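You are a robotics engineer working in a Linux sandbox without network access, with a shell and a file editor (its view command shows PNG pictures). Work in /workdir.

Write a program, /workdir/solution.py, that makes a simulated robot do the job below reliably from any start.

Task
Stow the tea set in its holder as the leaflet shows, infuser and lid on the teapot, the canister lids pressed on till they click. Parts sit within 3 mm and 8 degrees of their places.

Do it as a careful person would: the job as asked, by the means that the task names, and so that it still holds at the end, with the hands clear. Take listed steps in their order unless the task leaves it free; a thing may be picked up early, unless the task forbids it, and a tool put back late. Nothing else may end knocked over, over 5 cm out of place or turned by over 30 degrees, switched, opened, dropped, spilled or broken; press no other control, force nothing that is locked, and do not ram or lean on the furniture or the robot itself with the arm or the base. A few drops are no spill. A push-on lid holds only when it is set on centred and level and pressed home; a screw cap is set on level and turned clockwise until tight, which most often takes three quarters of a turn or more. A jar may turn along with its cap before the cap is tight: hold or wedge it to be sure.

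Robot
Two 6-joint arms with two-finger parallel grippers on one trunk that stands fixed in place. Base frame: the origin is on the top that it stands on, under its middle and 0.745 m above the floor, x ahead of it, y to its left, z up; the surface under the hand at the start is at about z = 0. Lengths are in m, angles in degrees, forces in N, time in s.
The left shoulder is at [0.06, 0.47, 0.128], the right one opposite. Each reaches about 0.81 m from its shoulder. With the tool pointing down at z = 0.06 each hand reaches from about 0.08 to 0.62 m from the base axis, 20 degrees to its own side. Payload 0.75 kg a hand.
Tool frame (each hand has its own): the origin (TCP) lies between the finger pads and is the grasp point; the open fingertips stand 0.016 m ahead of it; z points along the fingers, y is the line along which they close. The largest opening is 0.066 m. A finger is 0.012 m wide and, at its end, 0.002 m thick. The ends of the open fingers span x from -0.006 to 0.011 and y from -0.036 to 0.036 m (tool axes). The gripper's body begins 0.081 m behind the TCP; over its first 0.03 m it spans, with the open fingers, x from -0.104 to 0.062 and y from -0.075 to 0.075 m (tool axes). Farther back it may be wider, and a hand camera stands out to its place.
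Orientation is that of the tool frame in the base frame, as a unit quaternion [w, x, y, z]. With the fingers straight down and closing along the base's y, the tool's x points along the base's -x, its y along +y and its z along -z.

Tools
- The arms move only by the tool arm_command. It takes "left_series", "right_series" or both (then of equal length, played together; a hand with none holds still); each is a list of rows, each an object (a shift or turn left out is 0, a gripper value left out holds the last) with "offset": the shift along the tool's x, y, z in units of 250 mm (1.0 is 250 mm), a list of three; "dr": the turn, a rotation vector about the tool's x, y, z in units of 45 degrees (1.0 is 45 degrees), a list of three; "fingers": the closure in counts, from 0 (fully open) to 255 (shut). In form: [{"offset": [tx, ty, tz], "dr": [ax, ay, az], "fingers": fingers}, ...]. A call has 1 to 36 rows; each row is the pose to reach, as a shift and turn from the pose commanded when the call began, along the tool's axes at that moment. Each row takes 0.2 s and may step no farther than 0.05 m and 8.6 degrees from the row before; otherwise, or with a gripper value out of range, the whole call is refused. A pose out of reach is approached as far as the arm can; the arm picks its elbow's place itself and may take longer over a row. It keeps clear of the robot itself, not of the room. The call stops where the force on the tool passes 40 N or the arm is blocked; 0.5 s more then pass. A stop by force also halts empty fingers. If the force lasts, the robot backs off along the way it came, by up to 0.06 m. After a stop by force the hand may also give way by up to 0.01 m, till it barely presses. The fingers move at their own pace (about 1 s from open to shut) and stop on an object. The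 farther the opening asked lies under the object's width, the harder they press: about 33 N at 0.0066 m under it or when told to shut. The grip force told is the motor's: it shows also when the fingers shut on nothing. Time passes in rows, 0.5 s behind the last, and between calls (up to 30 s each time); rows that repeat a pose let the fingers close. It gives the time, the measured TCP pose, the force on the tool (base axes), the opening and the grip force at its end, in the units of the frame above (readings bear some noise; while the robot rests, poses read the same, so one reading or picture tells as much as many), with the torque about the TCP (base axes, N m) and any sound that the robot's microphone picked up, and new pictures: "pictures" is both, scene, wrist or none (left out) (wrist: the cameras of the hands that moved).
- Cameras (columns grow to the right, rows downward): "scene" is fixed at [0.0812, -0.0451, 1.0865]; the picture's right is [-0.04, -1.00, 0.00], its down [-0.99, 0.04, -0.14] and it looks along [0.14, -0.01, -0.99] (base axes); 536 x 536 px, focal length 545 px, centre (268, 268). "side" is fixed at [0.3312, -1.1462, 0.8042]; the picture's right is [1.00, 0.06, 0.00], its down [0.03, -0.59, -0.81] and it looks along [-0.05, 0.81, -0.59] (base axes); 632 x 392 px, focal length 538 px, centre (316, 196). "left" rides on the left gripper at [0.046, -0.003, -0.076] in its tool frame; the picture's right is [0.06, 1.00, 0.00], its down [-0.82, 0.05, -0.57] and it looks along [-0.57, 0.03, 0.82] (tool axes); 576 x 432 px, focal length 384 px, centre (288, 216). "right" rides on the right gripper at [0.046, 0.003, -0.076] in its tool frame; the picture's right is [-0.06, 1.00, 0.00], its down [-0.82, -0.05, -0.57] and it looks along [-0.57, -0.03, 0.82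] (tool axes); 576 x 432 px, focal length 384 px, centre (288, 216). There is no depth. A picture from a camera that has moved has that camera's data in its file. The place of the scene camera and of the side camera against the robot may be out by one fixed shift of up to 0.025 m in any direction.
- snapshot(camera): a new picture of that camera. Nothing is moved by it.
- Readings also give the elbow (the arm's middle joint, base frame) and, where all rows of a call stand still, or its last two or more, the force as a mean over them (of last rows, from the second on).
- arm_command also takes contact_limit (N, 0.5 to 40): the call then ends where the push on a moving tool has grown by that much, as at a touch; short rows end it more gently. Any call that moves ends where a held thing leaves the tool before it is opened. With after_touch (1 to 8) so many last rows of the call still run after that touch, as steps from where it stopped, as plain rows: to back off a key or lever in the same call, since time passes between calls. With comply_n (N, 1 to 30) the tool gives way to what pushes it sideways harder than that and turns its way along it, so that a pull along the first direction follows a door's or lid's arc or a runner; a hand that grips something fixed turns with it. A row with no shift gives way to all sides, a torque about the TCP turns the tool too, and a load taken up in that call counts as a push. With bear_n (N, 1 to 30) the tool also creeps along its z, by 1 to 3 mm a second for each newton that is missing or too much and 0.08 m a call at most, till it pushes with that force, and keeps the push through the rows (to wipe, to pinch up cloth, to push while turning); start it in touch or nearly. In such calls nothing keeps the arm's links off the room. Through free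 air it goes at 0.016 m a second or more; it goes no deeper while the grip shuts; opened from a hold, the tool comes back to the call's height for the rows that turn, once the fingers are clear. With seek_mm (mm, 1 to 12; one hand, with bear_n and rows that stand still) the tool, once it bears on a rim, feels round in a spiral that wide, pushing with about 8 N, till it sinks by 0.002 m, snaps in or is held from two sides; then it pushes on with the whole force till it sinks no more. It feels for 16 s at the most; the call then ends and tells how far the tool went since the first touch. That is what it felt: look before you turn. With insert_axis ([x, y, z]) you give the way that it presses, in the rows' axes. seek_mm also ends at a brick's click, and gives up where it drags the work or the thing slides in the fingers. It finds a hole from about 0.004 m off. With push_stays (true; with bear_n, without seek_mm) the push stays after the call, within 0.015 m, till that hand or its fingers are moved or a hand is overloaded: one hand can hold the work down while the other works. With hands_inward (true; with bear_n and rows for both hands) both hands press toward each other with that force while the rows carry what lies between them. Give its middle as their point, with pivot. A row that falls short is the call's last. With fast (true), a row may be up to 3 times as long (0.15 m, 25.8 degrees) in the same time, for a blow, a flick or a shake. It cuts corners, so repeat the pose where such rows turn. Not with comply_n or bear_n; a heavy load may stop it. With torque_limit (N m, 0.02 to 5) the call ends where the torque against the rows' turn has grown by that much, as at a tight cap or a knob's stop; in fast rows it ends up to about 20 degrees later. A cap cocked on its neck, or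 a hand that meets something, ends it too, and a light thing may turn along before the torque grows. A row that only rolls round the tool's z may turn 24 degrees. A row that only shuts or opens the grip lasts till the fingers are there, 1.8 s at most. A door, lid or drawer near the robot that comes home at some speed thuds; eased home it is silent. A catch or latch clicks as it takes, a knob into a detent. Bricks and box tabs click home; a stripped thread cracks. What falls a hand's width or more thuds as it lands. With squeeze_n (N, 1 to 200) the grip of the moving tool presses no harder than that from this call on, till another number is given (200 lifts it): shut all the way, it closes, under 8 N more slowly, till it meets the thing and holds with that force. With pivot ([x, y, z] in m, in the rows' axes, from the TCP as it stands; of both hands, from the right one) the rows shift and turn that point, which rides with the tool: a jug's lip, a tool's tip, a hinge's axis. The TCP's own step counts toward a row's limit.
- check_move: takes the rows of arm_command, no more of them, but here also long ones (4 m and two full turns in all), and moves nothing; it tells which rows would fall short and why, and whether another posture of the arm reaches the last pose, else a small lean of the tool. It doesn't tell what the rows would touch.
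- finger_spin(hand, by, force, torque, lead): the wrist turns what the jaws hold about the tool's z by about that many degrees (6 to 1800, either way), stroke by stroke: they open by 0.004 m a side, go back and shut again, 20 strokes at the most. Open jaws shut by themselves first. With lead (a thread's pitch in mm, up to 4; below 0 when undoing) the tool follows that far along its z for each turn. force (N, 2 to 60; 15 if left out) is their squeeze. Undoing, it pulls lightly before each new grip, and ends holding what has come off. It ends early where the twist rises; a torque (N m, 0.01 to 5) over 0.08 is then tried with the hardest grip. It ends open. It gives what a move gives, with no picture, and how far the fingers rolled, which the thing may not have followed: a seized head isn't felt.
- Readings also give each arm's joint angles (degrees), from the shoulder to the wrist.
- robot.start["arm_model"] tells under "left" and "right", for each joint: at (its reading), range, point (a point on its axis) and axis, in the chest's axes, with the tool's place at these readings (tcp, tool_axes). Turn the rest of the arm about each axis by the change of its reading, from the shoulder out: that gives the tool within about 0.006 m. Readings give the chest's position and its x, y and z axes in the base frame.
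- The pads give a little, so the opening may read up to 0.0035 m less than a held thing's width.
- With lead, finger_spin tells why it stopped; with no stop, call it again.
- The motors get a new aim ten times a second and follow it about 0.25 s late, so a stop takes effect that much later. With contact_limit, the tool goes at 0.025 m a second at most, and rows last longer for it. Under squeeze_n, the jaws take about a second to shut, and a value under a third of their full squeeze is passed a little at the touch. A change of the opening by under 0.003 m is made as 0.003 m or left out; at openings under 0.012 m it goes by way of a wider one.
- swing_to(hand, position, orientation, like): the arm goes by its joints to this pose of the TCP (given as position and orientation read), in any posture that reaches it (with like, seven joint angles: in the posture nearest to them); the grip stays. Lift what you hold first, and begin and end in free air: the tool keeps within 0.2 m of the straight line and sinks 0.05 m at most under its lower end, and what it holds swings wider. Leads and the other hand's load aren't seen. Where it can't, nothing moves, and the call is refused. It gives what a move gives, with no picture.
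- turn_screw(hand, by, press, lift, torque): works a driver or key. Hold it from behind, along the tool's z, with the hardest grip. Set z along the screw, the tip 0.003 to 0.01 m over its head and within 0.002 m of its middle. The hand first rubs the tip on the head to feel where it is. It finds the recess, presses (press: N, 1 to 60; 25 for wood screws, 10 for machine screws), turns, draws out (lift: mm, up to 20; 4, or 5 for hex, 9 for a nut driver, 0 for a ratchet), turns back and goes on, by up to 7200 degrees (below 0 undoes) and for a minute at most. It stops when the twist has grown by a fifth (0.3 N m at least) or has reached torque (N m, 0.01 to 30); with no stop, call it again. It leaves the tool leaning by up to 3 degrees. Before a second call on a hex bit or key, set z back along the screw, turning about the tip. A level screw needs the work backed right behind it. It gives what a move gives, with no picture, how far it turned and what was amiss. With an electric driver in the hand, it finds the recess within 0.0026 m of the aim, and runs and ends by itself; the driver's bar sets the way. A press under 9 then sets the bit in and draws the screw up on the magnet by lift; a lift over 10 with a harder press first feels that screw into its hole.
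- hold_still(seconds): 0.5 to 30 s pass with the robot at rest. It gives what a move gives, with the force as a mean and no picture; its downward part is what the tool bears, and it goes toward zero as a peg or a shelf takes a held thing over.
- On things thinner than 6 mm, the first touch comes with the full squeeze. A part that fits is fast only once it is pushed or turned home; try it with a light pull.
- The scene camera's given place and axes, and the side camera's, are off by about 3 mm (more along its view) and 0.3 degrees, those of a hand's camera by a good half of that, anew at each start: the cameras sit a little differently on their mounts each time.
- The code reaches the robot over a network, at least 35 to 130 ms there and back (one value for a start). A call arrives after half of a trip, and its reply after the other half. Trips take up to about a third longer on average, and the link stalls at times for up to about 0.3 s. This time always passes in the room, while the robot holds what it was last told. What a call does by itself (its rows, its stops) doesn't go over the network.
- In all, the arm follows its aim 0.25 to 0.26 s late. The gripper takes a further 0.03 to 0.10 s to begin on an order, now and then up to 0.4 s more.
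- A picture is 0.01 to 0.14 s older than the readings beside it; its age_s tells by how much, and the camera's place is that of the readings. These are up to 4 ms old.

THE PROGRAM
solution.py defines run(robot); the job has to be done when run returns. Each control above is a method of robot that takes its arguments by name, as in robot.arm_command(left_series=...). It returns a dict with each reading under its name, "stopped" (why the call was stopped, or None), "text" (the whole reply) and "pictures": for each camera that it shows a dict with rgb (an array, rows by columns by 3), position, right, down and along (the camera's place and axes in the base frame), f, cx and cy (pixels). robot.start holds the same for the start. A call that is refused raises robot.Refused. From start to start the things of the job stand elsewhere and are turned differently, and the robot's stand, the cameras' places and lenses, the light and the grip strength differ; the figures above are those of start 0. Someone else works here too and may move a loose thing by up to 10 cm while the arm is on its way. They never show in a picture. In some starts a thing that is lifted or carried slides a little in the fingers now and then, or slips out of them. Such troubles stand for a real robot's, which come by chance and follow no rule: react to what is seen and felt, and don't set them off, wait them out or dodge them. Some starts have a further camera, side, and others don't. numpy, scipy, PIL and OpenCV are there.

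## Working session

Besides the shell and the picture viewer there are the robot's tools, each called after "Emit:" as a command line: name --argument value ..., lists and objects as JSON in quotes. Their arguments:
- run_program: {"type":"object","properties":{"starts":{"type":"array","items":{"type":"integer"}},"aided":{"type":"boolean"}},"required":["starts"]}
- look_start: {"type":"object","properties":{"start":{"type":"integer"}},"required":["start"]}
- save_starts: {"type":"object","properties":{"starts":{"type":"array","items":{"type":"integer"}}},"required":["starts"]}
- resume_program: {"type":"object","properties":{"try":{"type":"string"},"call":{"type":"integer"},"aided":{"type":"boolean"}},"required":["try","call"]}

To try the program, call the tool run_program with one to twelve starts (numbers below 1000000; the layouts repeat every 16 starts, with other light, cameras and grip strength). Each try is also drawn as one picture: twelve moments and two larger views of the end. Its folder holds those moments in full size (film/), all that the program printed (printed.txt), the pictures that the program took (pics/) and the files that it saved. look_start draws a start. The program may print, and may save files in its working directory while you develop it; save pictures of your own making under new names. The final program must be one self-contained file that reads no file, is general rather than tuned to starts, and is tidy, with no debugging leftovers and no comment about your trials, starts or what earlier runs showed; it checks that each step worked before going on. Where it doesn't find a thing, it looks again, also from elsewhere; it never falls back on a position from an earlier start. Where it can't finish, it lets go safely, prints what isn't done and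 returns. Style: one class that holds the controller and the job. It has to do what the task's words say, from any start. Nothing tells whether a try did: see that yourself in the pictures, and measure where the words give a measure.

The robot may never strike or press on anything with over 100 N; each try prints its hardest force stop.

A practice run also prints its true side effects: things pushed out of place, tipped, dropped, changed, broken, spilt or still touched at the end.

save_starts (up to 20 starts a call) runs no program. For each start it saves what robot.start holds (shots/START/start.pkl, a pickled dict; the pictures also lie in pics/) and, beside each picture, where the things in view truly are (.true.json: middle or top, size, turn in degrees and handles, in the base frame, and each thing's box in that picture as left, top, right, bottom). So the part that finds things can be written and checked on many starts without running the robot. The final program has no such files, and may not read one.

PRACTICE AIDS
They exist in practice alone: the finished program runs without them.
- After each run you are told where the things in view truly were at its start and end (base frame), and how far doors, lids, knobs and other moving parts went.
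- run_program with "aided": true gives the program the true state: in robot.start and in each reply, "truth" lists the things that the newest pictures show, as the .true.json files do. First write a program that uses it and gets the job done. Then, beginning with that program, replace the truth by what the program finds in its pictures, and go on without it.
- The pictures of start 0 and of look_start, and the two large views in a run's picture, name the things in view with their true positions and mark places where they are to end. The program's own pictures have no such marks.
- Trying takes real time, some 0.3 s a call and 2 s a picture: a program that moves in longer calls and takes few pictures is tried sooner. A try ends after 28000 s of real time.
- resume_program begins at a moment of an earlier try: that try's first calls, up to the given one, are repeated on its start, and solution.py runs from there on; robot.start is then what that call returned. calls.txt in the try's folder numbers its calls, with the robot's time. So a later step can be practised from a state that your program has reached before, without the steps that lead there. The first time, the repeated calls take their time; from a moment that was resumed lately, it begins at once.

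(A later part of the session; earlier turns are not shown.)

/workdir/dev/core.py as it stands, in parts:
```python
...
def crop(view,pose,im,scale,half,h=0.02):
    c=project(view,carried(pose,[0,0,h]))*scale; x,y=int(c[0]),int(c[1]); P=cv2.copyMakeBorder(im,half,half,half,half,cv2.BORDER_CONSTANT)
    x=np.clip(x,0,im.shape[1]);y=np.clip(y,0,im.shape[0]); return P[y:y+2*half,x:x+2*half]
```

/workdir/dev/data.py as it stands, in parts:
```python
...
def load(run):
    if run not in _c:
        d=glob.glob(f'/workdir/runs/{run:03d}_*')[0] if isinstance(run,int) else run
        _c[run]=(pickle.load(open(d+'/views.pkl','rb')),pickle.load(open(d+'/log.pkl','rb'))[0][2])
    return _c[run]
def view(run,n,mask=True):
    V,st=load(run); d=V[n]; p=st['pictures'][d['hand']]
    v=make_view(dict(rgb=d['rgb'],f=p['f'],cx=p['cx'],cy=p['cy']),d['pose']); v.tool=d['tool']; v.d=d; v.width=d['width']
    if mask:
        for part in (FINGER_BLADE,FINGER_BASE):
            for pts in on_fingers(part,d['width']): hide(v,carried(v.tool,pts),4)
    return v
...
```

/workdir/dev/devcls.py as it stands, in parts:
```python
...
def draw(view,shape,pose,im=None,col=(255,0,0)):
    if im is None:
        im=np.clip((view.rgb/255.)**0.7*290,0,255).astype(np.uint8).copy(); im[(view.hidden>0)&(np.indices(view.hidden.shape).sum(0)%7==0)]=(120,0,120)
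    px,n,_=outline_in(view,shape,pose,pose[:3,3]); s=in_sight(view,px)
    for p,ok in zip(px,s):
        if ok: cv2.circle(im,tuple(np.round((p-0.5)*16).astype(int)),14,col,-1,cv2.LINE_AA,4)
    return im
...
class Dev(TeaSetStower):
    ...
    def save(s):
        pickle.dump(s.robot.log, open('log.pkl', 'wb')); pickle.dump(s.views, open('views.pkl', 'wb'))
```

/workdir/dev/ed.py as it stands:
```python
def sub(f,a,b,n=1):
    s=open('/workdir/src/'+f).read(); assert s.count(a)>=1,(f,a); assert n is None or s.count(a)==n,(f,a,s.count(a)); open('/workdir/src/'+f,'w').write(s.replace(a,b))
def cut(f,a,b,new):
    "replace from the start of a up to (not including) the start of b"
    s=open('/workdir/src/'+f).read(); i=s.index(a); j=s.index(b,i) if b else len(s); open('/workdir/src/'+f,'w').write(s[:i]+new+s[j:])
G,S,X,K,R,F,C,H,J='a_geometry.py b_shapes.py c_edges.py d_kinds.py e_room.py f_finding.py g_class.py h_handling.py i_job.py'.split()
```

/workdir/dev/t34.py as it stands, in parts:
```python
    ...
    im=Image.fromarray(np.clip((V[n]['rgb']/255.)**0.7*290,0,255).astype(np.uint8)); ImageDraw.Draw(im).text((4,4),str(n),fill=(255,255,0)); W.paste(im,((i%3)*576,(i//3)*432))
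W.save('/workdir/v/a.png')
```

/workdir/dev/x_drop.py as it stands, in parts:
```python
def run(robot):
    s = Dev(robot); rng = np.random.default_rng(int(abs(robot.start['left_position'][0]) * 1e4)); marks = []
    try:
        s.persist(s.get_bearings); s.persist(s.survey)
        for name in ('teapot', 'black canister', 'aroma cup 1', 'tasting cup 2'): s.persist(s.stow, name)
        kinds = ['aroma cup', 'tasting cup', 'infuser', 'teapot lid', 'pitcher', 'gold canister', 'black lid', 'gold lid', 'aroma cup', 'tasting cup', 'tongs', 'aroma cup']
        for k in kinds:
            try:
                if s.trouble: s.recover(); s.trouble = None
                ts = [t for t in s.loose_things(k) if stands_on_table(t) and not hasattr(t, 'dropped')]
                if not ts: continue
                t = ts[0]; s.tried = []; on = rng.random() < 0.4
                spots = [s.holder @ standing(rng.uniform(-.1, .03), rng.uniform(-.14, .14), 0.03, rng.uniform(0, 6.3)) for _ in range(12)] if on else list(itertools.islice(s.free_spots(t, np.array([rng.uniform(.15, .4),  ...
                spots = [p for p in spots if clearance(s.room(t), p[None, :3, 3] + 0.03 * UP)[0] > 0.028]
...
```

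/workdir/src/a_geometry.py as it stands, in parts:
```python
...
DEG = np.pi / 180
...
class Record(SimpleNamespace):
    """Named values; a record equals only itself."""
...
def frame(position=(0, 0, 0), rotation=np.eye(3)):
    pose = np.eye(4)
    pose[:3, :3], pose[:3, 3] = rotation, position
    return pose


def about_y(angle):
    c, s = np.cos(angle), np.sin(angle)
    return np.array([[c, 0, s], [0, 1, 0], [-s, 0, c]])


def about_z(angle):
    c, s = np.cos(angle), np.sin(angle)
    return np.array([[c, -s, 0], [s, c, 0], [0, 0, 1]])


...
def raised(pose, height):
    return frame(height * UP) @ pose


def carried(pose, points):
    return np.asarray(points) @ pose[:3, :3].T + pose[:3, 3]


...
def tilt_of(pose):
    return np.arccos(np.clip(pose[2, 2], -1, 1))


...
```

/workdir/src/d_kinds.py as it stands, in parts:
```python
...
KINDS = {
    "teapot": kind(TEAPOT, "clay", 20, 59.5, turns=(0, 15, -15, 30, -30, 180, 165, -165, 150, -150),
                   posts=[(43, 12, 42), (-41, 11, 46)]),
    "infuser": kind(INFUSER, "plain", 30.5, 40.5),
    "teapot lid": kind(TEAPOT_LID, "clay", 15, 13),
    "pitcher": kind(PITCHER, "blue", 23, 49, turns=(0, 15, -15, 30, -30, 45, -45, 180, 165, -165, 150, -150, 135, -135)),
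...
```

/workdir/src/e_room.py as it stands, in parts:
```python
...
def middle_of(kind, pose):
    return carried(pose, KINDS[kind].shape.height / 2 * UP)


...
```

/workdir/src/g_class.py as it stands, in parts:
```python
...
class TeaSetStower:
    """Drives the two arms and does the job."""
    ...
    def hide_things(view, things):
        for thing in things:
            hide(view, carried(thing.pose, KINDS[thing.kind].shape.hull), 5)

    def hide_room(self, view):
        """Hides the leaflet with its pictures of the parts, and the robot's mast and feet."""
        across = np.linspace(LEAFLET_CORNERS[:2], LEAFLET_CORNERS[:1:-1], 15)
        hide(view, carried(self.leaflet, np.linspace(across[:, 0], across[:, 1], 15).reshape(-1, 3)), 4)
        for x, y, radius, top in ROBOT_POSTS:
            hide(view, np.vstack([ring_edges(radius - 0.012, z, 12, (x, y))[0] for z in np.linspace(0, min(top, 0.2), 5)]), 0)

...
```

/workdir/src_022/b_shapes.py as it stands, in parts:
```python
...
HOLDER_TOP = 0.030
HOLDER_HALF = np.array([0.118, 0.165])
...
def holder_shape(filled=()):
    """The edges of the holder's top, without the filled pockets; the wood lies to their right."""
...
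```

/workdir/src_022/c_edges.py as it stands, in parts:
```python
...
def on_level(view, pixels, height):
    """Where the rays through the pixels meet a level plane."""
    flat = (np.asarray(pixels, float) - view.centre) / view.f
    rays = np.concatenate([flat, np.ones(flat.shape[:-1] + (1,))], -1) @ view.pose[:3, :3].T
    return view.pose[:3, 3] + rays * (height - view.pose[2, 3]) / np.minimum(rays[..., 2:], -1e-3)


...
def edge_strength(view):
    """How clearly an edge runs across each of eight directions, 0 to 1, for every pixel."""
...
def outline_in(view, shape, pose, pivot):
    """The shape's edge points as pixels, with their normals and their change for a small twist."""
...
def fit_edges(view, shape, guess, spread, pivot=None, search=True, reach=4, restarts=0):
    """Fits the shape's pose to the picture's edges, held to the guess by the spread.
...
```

Emit:
run_program --starts '[21,22,23,24]' --aided true

```text
start 21: the program ran to its end; ended at 777 s after 455 calls; force stops 0; side effects: none; picture: runs/025_start21/film.png
truly, at the start (base frame, m): tea set holder middle [0.377, -0.088, 0.015], turned -91.0 degrees; tasting cup middle [0.11, 0.193, 0.018], turned 13.0 degrees; aroma cup middle [0.2, -0.024, 0.025], turned -59.0 degrees; tasting cup middle [0.292, 0.153, 0.018], turned 30.0 degrees; aroma cup middle [0.421, 0.148, 0.025], turned -130.0 degrees; tasting cup middle [0.376, -0.592, 0.018], turned -136.0 degrees; aroma cup middle [0.336, -0.352, 0.025], turned -115.0 degrees; tasting cup middle [0.029, -0.279, 0.018], turned 88.0 degrees; aroma cup middle [0.272, -0.316, 0.025], turned 94.0 degrees; clay teapot middle [0.209, 0.432, 0.023], turned 44.0 degrees; tea infuser middle [0.251, 0.256, 0.019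], turned 175.0 degrees; teapot lid middle [0.453, 0.26, 0.013], turned -166.0 degrees; tea pitcher middle [0.201, -0.184, 0.03], turned 82.0 degrees; black tea canister middle [0.183, -0.258, 0.03], turned 124.0 degrees; gold tea canister middle [0.536, -0.396, 0.03], turned -88.0 degrees; pair of tea tongs middle [0.143, 0.077, 0.008], turned 161.0 degrees
truly, at the end (base frame, m): tea set holder middle [0.377, -0.088, 0.015], turned -91.0 degrees; tasting cup middle [0.329, -0.124, 0.034], turned -2.0 degrees; aroma cup middle [0.122, -0.219, 0.025], turned -59.0 degrees; tasting cup middle [0.32, 0.215, 0.018], turned 45.0 degrees; aroma cup middle [0.389, -0.051, 0.037], turned -115.0 degrees; tasting cup middle [0.376, -0.592, 0.018], turned -136.0 degrees; aroma cup middle [0.208, -0.216, 0.025], turned -82.0 degrees; tasting cup middle [0.385, -0.124, 0.048], turned 50.0 degrees; aroma cup middle [0.325, -0.306, 0.025], turned 99.0 degrees; clay teapot middle [0.453, -0.043, 0.035], turned -91.0 degrees; tea infuser middle [0.255, 0.189, 0.019], turned -107.0 degrees; teapot lid middle [0.201, 0.245, 0.013], turned 162.0 degrees; tea pitcher middle [0.429, -0.303, 0.024], turned 118.0 degrees; black tea canister middle [0.454, 0.041, 0.042], turned 92.0 degrees; gold tea canister middle [0.32, -0.008, 0.06], turned -36.0 degrees; pair of tea tongs middle [0.286, -0.181, 0.038], turned 13.0 degrees

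start 22: the program ran to its end; ended at 555 s after 340 calls; force stops 0; side effects: none; picture: runs/025_start22/film.png
truly, at the start (base frame, m): tea set holder middle [0.353, 0.036, 0.015], turned -96.0 degrees; tasting cup middle [0.234, 0.284, 0.018], turned 124.0 degrees; aroma cup middle [0.146, 0.284, 0.025], turned -70.0 degrees; tasting cup middle [0.101, 0.183, 0.018], turned 75.0 degrees; aroma cup middle [0.272, 0.362, 0.025], turned 59.0 degrees; tasting cup middle [0.013, -0.314, 0.018], turned 141.0 degrees; aroma cup middle [0.192, -0.2, 0.025], turned 145.0 degrees; tasting cup middle [0.109, -0.22, 0.018], turned -142.0 degrees; aroma cup middle [0.124, 0.014, 0.025], turned -173.0 degrees; clay teapot middle [0.383, 0.33, 0.023], turned 28.0 degrees; tea infuser middle [0.225, 0.462, 0.019], turned -149.0 degrees; teapot lid middle [0.368, 0.431, 0.013], turned -56.0 degrees; tea pitcher middle [0.114, -0.09, 0.03], turned 79.0 degrees; black tea canister middle [0.218, -0.448, 0.03], turned 159.0 degrees; gold tea canister middle [0.265, -0.275, 0.03], turned -171.0 degrees; pair of tea tongs middle [0.179, 0.041, 0.008], turned -85.0 degrees
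truly, at the end (base frame, m): tea set holder middle [0.353, 0.036, 0.015], turned -96.0 degrees; tasting cup middle [0.301, 0.004, 0.034], turned 102.0 degrees; aroma cup middle [0.146, 0.284, 0.025], turned -70.0 degrees; tasting cup middle [0.101, 0.183, 0.018], turned 75.0 degrees; aroma cup middle [0.369, 0.071, 0.038], turned 54.0 degrees; tasting cup middle [0.013, -0.314, 0.018], turned 141.0 degrees; aroma cup middle [0.29, -0.084, 0.044], turned 153.0 degrees; tasting cup middle [0.188, -0.258, 0.018], turned -164.0 degrees; aroma cup middle [0.124, 0.014, 0.025], turned -173.0 degrees; clay teapot middle [0.434, 0.072, 0.035], turned -97.0 degrees; tea infuser middle [0.39, 0.269, 0.019], turned -70.0 degrees; teapot lid middle [0.308, 0.141, 0.037], turned -45.0 degrees; tea pitcher middle [0.317, 0.075, 0.048], turned -174.0 degrees; black tea canister middle [0.443, 0.156, 0.042], turned 154.0 degrees; gold tea canister middle [0.381, 0.036, 0.06], turned -110.0 degrees; pair of tea tongs middle [0.179, 0.041, 0.008], turned -85.0 degrees
Traceback (most recent call last):
  File "solution.py", line 1817, in run
    p = min(plans, key=lambda p: p.effort)
ValueError: min() iterable argument is empty

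start 23: the program ran to its end; ended at 666 s after 401 calls; force stops 0; side effects: none; picture: runs/025_start23/film.png
truly, at the start (base frame, m): tea set holder middle [0.383, 0.122, 0.015], turned -88.0 degrees; tasting cup middle [0.233, 0.439, 0.018], turned -85.0 degrees; aroma cup middle [0.194, 0.334, 0.025], turned 47.0 degrees; tasting cup middle [0.102, 0.322, 0.018], turned -45.0 degrees; aroma cup middle [0.505, 0.475, 0.025], turned 68.0 degrees; tasting cup middle [0.193, -0.297, 0.018], turned -136.0 degrees; aroma cup middle [0.404, -0.141, 0.025], turned -14.0 degrees; tasting cup middle [0.216, -0.146, 0.018], turned -98.0 degrees; aroma cup middle [0.307, -0.182, 0.025], turned -3.0 degrees; clay teapot middle [0.365, 0.371, 0.023], turned 139.0 degrees; tea infuser middle [0.154, 0.57, 0.019], turned -101.0 degrees; teapot lid middle [0.407, 0.482, 0.013], turned 180.0 degrees; tea pitcher middle [0.292, -0.105, 0.03], turned -73.0 degrees; black tea canister middle [0.094, -0.294, 0.03], turned -28.0 degrees; gold tea canister middle [0.5, -0.23, 0.03], turned -56.0 degrees; pair of tea tongs middle [0.062, 0.157, 0.008], turned 82.0 degrees
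truly, at the end (base frame, m): tea set holder middle [0.383, 0.122, 0.015], turned -88.0 degrees; tasting cup middle [0.335, 0.083, 0.034], turned -131.0 degrees; aroma cup middle [0.194, 0.334, 0.025], turned 47.0 degrees; tasting cup middle [0.102, 0.322, 0.018], turned -45.0 degrees; aroma cup middle [0.393, 0.16, 0.037], turned 55.0 degrees; tasting cup middle [0.293, 0.138, 0.048], turned -95.0 degrees; aroma cup middle [0.408, -0.193, 0.025], turned -9.0 degrees; tasting cup middle [0.347, 0.025, 0.049], turned -97.0 degrees; aroma cup middle [0.316, -0.243, 0.016], turned -40.0 degrees; clay teapot middle [0.457, 0.169, 0.035], turned -88.0 degrees; tea infuser middle [0.34, 0.237, 0.039], turned 121.0 degrees; teapot lid middle [0.418, 0.058, 0.043], turned 126.0 degrees; tea pitcher middle [0.288, 0.207, 0.06], turned -54.0 degrees; black tea canister middle [0.455, 0.253, 0.042], turned -11.0 degrees; gold tea canister middle [0.21, -0.218, 0.03], turned -21.0 degrees; pair of tea tongs middle [0.302, 0.37, 0.008], turned -166.0 degrees
Traceback (most recent call last):
  File "solution.py", line 1817, in run
    p = min(plans, key=lambda p: p.effort)
ValueError: min() iterable argument is empty

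start 24: the program ran to its end; ended at 703 s after 415 calls; force stops 0; side effects: none; picture: runs/025_start24/film.png
truly, at the start (base frame, m): tea set holder middle [0.35, -0.046, 0.015], turned -88.0 degrees; tasting cup middle [0.402, 0.321, 0.018], turned 15.0 degrees; aroma cup middle [0.301, 0.3, 0.025], turned 8.0 degrees; tasting cup middle [0.136, 0.072, 0.018], turned 115.0 degrees; aroma cup middle [0.059, 0.148, 0.025], turned 29.0 degrees; tasting cup middle [0.198, -0.565, 0.018], turned -176.0 degrees; aroma cup middle [0.192, -0.453, 0.025], turned 110.0 degrees; tasting cup middle [0.207, -0.388, 0.018], turned -99.0 degrees; aroma cup middle [0.458, -0.468, 0.025], turned -88.0 degrees; clay teapot middle [0.216, 0.203, 0.023], turned -72.0 degrees; tea infuser middle [0.115, 0.248, 0.019], turned -163.0 degrees; teapot lid middle [0.473, 0.226, 0.013], turned 139.0 degrees; tea pitcher middle [0.395, -0.324, 0.03], turned -103.0 degrees; black tea canister middle [0.125, -0.209, 0.03], turned -173.0 degrees; gold tea canister middle [0.492, -0.404, 0.03], turned 178.0 degrees; pair of tea tongs middle [0.129, -0.063, 0.008], turned -165.0 degrees
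truly, at the end (base frame, m): tea set holder middle [0.35, -0.046, 0.015], turned -88.0 degrees; tasting cup middle [0.302, -0.086, 0.034], turned -44.0 degrees; aroma cup middle [0.359, -0.01, 0.037], turned 25.0 degrees; tasting cup middle [0.263, 0.277, 0.018], turned 154.0 degrees; aroma cup middle [0.01, 0.23, 0.025], turned 33.0 degrees; tasting cup middle [0.198, -0.565, 0.018], turned -176.0 degrees; aroma cup middle [0.377, -0.369, 0.016], turned 106.0 degrees; tasting cup middle [0.273, -0.143, 0.053], turned -27.0 degrees; aroma cup middle [0.272, -0.409, 0.025], turned -72.0 degrees; clay teapot middle [0.423, 0.001, 0.035], turned -88.0 degrees; tea infuser middle [0.353, 0.299, 0.018], turned -122.0 degrees; teapot lid middle [0.232, 0.136, 0.013], turned -22.0 degrees; tea pitcher middle [0.386, -0.262, 0.03], turned -125.0 degrees; black tea canister middle [0.421, 0.086, 0.042], turned 128.0 degrees; gold tea canister middle [0.356, -0.164, 0.06], turned -148.0 degrees; pair of tea tongs middle [0.118, -0.139, 0.008], turned -119.0 degrees
```

```bash
cd /workdir; grep -hE "DROP|SETBACK" runs/025*/dbg.txt | cut -c1-150; cd dev; python - <<'E'
from ed import *
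s=open('/workdir/src/'+F).read()
s+='''

RESTING_TILTS = (0, 30, 60, 88, 130, 180)


def resting(name, spot, heading, tilt):
    """The pose of a part that leans so far toward the heading, with its middle over the spot and touching its level."""
    rotation = about_z(heading) @ about_y(tilt)
    if name == "tongs":
        rotation = rotation @ about_z(np.pi / 2)
    pose = frame(spot - middle_of(name, frame(rotation=rotation)), rotation)
    return raised(pose, spot[2] - carried(pose, KINDS[name].shape.body)[:, 2].min())


def unexplained_edges(view, holder):
    """The pixels round which most edges crowd that are neither hidden nor the holder's own."""
    known = view.hidden.copy()
    for depth in (0, 0.006, 0.014, 0.018, HOLDER_TOP):
        for pixel in outline_in(view, holder_shape(), raised(holder, -depth), np.zeros(3))[0]:
            cv2.circle(known, np.clip(pixel, -99, 999).astype(int), 5, 1, -1)
    crowd = cv2.GaussianBlur(np.maximum(edge_strength(view).max(0) - 0.3, 0) * (known == 0), (0, 0), 20)
    peaks = np.argwhere((crowd == cv2.dilate(crowd, np.ones((41, 41)))) & (crowd > 0.004))
    return sorted(peaks[:, ::-1], key=lambda peak: -crowd[peak[1], peak[0]])


def fit_stray(view, name, spot):
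    """Fits a part that may have come to rest in any way near the spot."""
    kind = KINDS[name]
    guesses = [resting(name, spot, heading * DEG, tilt * DEG) for tilt in RESTING_TILTS
               for heading in range(0, 360, 30 if tilt % 180 or kind.turns else 360)]
    fits = [fit_edges(view, kind.shape, guess, (10, 10, 10, 9, 9, 9 * bool(kind.turns)), middle_of(name, guess)) for guess in guesses]
    fits = [fit_edges(view, kind.shape, fit.pose, (4, 4, 4, 6, 6, 6 * bool(kind.turns)), middle_of(name, fit.pose), restarts=6)
            for fit in sorted(fits, key=evidence)[-4:]]
    return max(fits, key=evidence)
'''
open('/workdir/src/'+F,'w').write(s)
E
cat > t35.py <<'E'
from data import *
import sys,time
tiles=[]
NAMES = {'clay teapot': 'teapot', 'tea infuser': 'infuser', 'tea pitcher': 'pitcher', 'black tea canister': 'black canister', 'gold tea canister': 'gold canister', 'pair of tea tongs': 'tongs'}
for d in sorted(glob.glob('/workdir/runs/'+sys.argv[1]+'*')):
  for k,ns,P,tr in pickle.load(open(d+'/marks.pkl','rb')):
    for n in ns[:1]:
        v=view(d,n); D=v.d; s=TeaSetStower.__new__(TeaSetStower); s.leaflet=D['leaflet']; s.holder=D['holder']
        s.hide_room(v); s.hide_things(v,[Record(kind=a,pose=b) for a,b,c in D['things']])
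        t0=time.time(); pk=unexplained_edges(v,s.holder); res=[]
        for p in pk[:4]:
            spot=on_level(v,p,0.05)
            if np.all(abs(carried(inv(s.holder),spot)[:2])<HOLDER_HALF): spot[2]=0.028
            else: spot=on_level(v,p,0.02)*(1,1,0)
            f=fit_stray(v,k,spot); res.append(f)
        if not res: print(d[-7:],k,n,'no peaks'); continue
        f=max(res,key=evidence); m=middle_of(k,f.pose); c=np.array(tr['centre']) if tr else P[:3,3]
        print(d[-7:],'%-14s'%k,n,'peaks',len(pk),[(round(r.support,2),r.seen) for r in res],'tilt %.0f'%(tilt_of(f.pose)/DEG),tr and tr['tilt'],'err',((m-c)*1e3).round(),'%.1fs'%(time.time()-t0))
        im=draw(v,KINDS[k].shape,f.pose,scale=1)
        for p in pk[:4]: cv2.drawMarker(im,(int(p[0]),int(p[1])),(0,0,255),cv2.MARKER_CROSS,8)
        im=crop(v,frame(c),im,1,80,0).copy(); cv2.putText(im,f'{d[-2:]}:{n}',(2,12),0,0.4,(255,255,0)); tiles.append(im)
while len(tiles)%10: tiles.append(0*tiles[0])
from PIL import Image
Image.fromarray(np.vstack([np.hstack(tiles[i:i+10]) for i in range(0,len(tiles),10)])).save('/workdir/v/a.png')
E
python t35.py 025 2>&1 | sed 's/np.float64//g'
```

```text
 101  210.7 SETBACK the teapot is not where it was
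DROP aroma cup on table ang -28 [ 121.27 -218.63   38.13] ([0.122, -0.219, 0.025], 0) [225, 227]
DROP tasting cup on table ang 10 [319.93 213.75  36.52] ([0.32, 0.215, 0.018], 0) [246, 248]
SETBACK the left arm was stopped: stopped in row 7 (left hand): the arm was blocked (upper arm on something outside); the commanded pose is now the me
DROP teapot lid on table ang 6 [202.68 242.61  34.28] ([0.201, 0.245, 0.013], 0) [281, 283]
DROP pitcher on table ang 37 [ 379.85 -326.52   45.23] ([0.429, -0.303, 0.024], 91) [303, 305]
DROP gold canister on holder ang -18 [319.63 -10.88  61.06] ([0.32, -0.008, 0.06], 0) [324, 326]
DROP black lid on holder ang 6 [ 394.48 -184.5    65.58] None [345, 347]
DROP gold lid on holder ang 21 [ 375.91 -170.16   65.37] None [365, 367]
DROP aroma cup on table ang -13 [ 207.72 -214.66   32.06] ([0.208, -0.216, 0.025], 0) [386, 388]
DROP tasting cup on holder ang 10 [ 379.33 -121.96   63.18] ([0.385, -0.124, 0.048], 17) [406, 408]
DROP tongs on holder ang 35 [ 278.55 -179.34   67.68] ([0.286, -0.181, 0.038], 0) [427, 429]
DROP aroma cup on table ang -23 [ 326.91 -306.57   36.54] ([0.325, -0.306, 0.025], 0) [448, 450]
DROP aroma cup on holder ang 18 [286.9  -60.38  69.8 ] ([0.29, -0.084, 0.044], 31) [191, 193]
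DROP tasting cup on table ang -34 [ 186.13 -252.84   42.46] ([0.188, -0.258, 0.018], 0) [211, 213]
DROP infuser on table ang -8 [316.25 313.23  33.46] ([0.39, 0.269, 0.019], 180) [233, 235]
DROP teapot lid on holder ang 33 [313.9  157.77  72.13] ([0.308, 0.141, 0.037], 90) [254, 256]
DROP pitcher on holder ang -11 [275.88  85.05  60.99] ([0.316, 0.075, 0.048], 57) [274, 276]
DROP gold canister on holder ang -29 [370.28  33.9   69.1 ] ([0.381, 0.036, 0.06], 0) [295, 297]
DROP black lid on table ang -25 [ 253.35 -173.53   34.1 ] None [316, 318]
DROP gold lid on table ang 25 [ 319.06 -318.94   38.  ] None [336, 338]
SETBACK the aroma cup is not where it was
DROP tasting cup on holder ang -36 [350.37  31.7   67.66] ([0.348, 0.025, 0.049], 18) [211, 213]
DROP infuser on holder ang 20 [313.82 230.09  71.58] ([0.34, 0.237, 0.039], 46) [232, 234]
DROP teapot lid on holder ang -33 [414.83  55.12  64.36] ([0.418, 0.058, 0.043], 0) [253, 255]
DROP pitcher on holder ang 8 [282.53 206.85  63.04] ([0.288, 0.207, 0.06], 0) [273, 275]
DROP gold canister on table ang 17 [ 212.84 -206.73   36.1 ] ([0.21, -0.218, 0.03], 0) [295, 297]
DROP black lid on holder ang 7 [288.83  -8.85  67.96] None [315, 317]
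DROP gold lid on table ang -30 [ 437.72 -265.72   35.26] None [336, 338]
DROP aroma cup on table ang 9 [ 336.38 -214.94   35.41] ([0.316, -0.243, 0.016], 88) [356, 358]
DROP tasting cup on holder ang -27 [287.43 139.96  65.01] ([0.293, 0.138, 0.048], 0) [376, 378]
DROP tongs on table ang 35 [295.42 392.8   36.89] ([0.302, 0.37, 0.008], 90) [397, 399]
SETBACK the aroma cup is not where it was
DROP tasting cup on table ang 13 [260.17 275.06  35.4 ] ([0.263, 0.277, 0.018], 0) [210, 212]
DROP infuser on table ang 26 [338.14 310.36  42.33] ([0.353, 0.299, 0.018], 79) [230, 232]
DROP teapot lid on holder ang 19 [257.08  84.23  69.77] ([0.232, 0.136, 0.013], 132) [251, 253]
DROP pitcher on table ang -34 [ 373.44 -264.6    36.54] ([0.386, -0.262, 0.03], 0) [272, 274]
DROP gold canister on holder ang 25 [ 361.13 -154.38   71.43] ([0.356, -0.164, 0.06], 0) [292, 294]
DROP black lid on holder ang -27 [256.99  23.51  64.05] None [312, 314]
DROP gold lid on table ang 44 [ 152.54 -280.27   43.37] None [332, 334]
DROP aroma cup on table ang 19 [ 264.18 -408.4    37.8 ] ([0.272, -0.409, 0.025], 0) [353, 355]
DROP tasting cup on holder ang -44 [ 289.11 -108.12   70.61] ([0.273, -0.143, 0.053], 86) [374, 376]
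DROP tongs on table ang 35 [ 114.   -136.02   33.75] ([0.118, -0.139, 0.008], 0) [396, 398]
SETBACK the right arm cannot reach that far
start21 aroma cup      225 peaks 9 [((0.89), 96), ((0.87), 14), ((0.71), 67), (0.0, 0)] tilt 1 0 err [-1.  0.  0.] 7.5s
start21 tasting cup    246 peaks 7 [((0.72), 132), ((0.4), 74), ((0.89), 42), ((0.86), 61)] tilt 0 0 err [ 0. -0.  1.] 6.4s
start21 teapot lid     281 peaks 6 [((0.71), 90), ((0.77), 92), ((0.79), 35), ((0.54), 95)] tilt 178 0 err [  1.  -0. -13.] 5.9s
start21 pitcher        303 peaks 7 [((0.62), 150), ((0.77), 68), ((0.85), 107), ((0.86), 60)] tilt 124 91 err [132.  -3.  26.] 12.2s
start21 gold canister  324 peaks 5 [((0.53), 90), ((0.36), 98), ((0.82), 130), ((0.59), 40)] tilt 1 0 err [-1. -1.  1.] 9.4s
start21 black lid      345 peaks 7 [((0.87), 106), ((0.82), 25), ((0.6), 58), ((0.85), 33)] tilt 1 None err [ -1.   0. -25.] 9.5s
start21 gold lid       365 peaks 8 [((0.85), 26), ((0.71), 66), ((0.81), 30), ((0.91), 54)] tilt 32 None err [  1.   4. -18.] 9.2s
start21 aroma cup      386 peaks 6 [((0.89), 99), ((0.54), 114), ((0.48), 55), (0.0, 0)] tilt 0 0 err [ 1.  1. -4.] 4.9s
start21 tasting cup    406 peaks 7 [((0.88), 117), ((0.73), 136), ((0.84), 88), ((0.87), 22)] tilt 17 17 err [-1. -1.  1.] 11.1s
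start21 tongs          427 peaks 11 [((0.36), 156), ((0.75), 104), ((0.94), 88), ((0.89), 80)] tilt 106 0 err [-137. -243.  -25.] 15.1s
start21 aroma cup      448 peaks 6 [((0.83), 114), ((0.45), 88), ((0.65), 71), ((0.96), 27)] tilt 0 0 err [-1.  0. -1.] 5.2s
start22 aroma cup      191 peaks 4 [((0.94), 96), ((0.96), 44), ((0.53), 113), (0.0, 0)] tilt 31 31 err [-7.  0.  1.] 9.6s
start22 tasting cup    211 peaks 9 [((0.82), 132), ((0.56), 145), ((0.66), 32), ((0.58), 104)] tilt 0 0 err [-5.  1.  1.] 5.1s
start22 infuser        233 peaks 5 [((0.84), 76), ((0.97), 55), ((0.79), 90), ((0.65), 79)] tilt 116 180 err [208. -52.  -1.] 4.6s
start22 teapot lid     254 peaks 6 [((0.62), 87), ((0.65), 85), ((0.89), 22), ((0.8), 85)] tilt 2 90 err [-11.  33.  31.] 6.5s
start22 pitcher        274 peaks 11 [((0.72), 74), ((0.55), 127), ((0.76), 127), ((0.86), 71)] tilt 122 57 err [-40.  14.  17.] 12.8s
start22 gold canister  295 peaks 4 [((0.69), 36), ((0.63), 63), ((0.42), 83), ((0.3), 13)] tilt 36 0 err [-19. -17.   6.] 9.4s
start22 black lid      316 peaks 5 [((0.94), 107), ((0.66), 87), ((0.6), 42), ((0.76), 88)] tilt 1 None err [  8.  13. -24.] 4.7s
start22 gold lid       336 peaks 5 [((0.96), 106), ((0.85), 41), ((0.62), 86), ((0.61), 53)] tilt 0 None err [-25. -23. -28.] 4.1s
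start23 tasting cup    211 peaks 6 [((0.46), 121), ((0.81), 107), ((0.75), 69), ((0.63), 125)] tilt 18 18 err [-6. -0. -0.] 8.2s
start23 infuser        232 peaks 5 [((0.5), 138), ((0.58), 130), ((0.66), 137), ((0.46), 112)] tilt 57 46 err [-12.   2.   3.] 8.1s
start23 teapot lid     253 peaks 4 [((0.61), 68), ((0.88), 82), ((0.86), 20), ((0.48), 49)] tilt 1 0 err [-6.  1.  3.] 5.7s
start23 pitcher        273 peaks 5 [((0.85), 131), ((0.76), 129), ((0.54), 94), ((0.55), 151)] tilt 1 0 err [-7.  1.  2.] 16.2s
start23 gold canister  295 peaks 6 [((0.82), 130), ((0.53), 89), ((0.53), 33), ((0.6), 23)] tilt 0 0 err [-4.  1. -2.] 7.7s
start23 black lid      315 peaks 3 [((0.79), 110), ((0.88), 21), ((0.81), 29)] tilt 32 None err [ -5.  -3. -25.] 5.8s
start23 gold lid       336 peaks 8 [((0.44), 92), ((0.92), 101), (0.0, 0), ((0.7), 33)] tilt 1 None err [ 15.  11. -27.] 4.5s
start23 aroma cup      356 peaks 7 [((0.74), 113), ((0.7), 114), ((0.62), 53), ((0.96), 17)] tilt 1 88 err [91. 53.  4.] 5.4s
start23 tasting cup    376 peaks 5 [((0.84), 58), ((0.73), 111), ((0.5), 140), (0.0, 0)] tilt 136 0 err [ -3.  66. -14.] 6.7s
start23 tongs          397 peaks 9 [((0.78), 183), ((0.84), 73), ((0.41), 161), ((0.49), 132)] tilt 122 90 err [-9. 10. 12.] 15.3s
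start24 tasting cup    210 peaks 8 [((0.9), 127), ((0.63), 42), ((0.38), 71), ((0.63), 47)] tilt 0 0 err [-1.  2.  1.] 6.6s
start24 infuser        230 peaks 6 [((0.58), 137), ((0.8), 88), ((0.98), 62), ((0.66), 115)] tilt 123 79 err [ 206. -165.    3.] 3.9s
start24 teapot lid     251 peaks 4 [((0.88), 92), ((0.63), 48), ((0.95), 17), ((0.33), 89)] tilt 132 132 err [-1.  2. -2.] 6.3s
start24 pitcher        272 peaks 6 [((0.77), 150), ((0.79), 41), ((0.72), 42), ((0.61), 111)] tilt 3 0 err [  9.   1. -12.] 15.1s
start24 gold canister  292 peaks 4 [((0.65), 120), ((0.65), 36), ((0.59), 40), ((0.59), 30)] tilt 4 0 err [-4. -1. -8.] 11.8s
start24 black lid      312 peaks 3 [((0.75), 47), ((0.84), 94), ((0.58), 86)] tilt 179 None err [  4.   9. -30.] 5.0s
start24 gold lid       332 peaks 8 [((0.81), 110), ((0.85), 24), ((0.78), 54), ((0.56), 87)] tilt 14 None err [ -7. -18. -37.] 7.2s
start24 aroma cup      353 peaks 9 [((0.85), 95), ((0.52), 76), ((0.6), 46), ((0.82), 29)] tilt 0 0 err [-5.  1.  1.] 8.6s
start24 tasting cup    374 peaks 5 [((0.86), 87), ((0.73), 129), ((0.46), 145), ((0.78), 79)] tilt 87 86 err [-5. -2.  5.] 6.7s
start24 tongs          396 peaks 7 [((0.87), 191), ((0.91), 46), ((0.27), 85), ((0.88), 94)] tilt 2 0 err [-4.  2.  1.] 16.6s
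```

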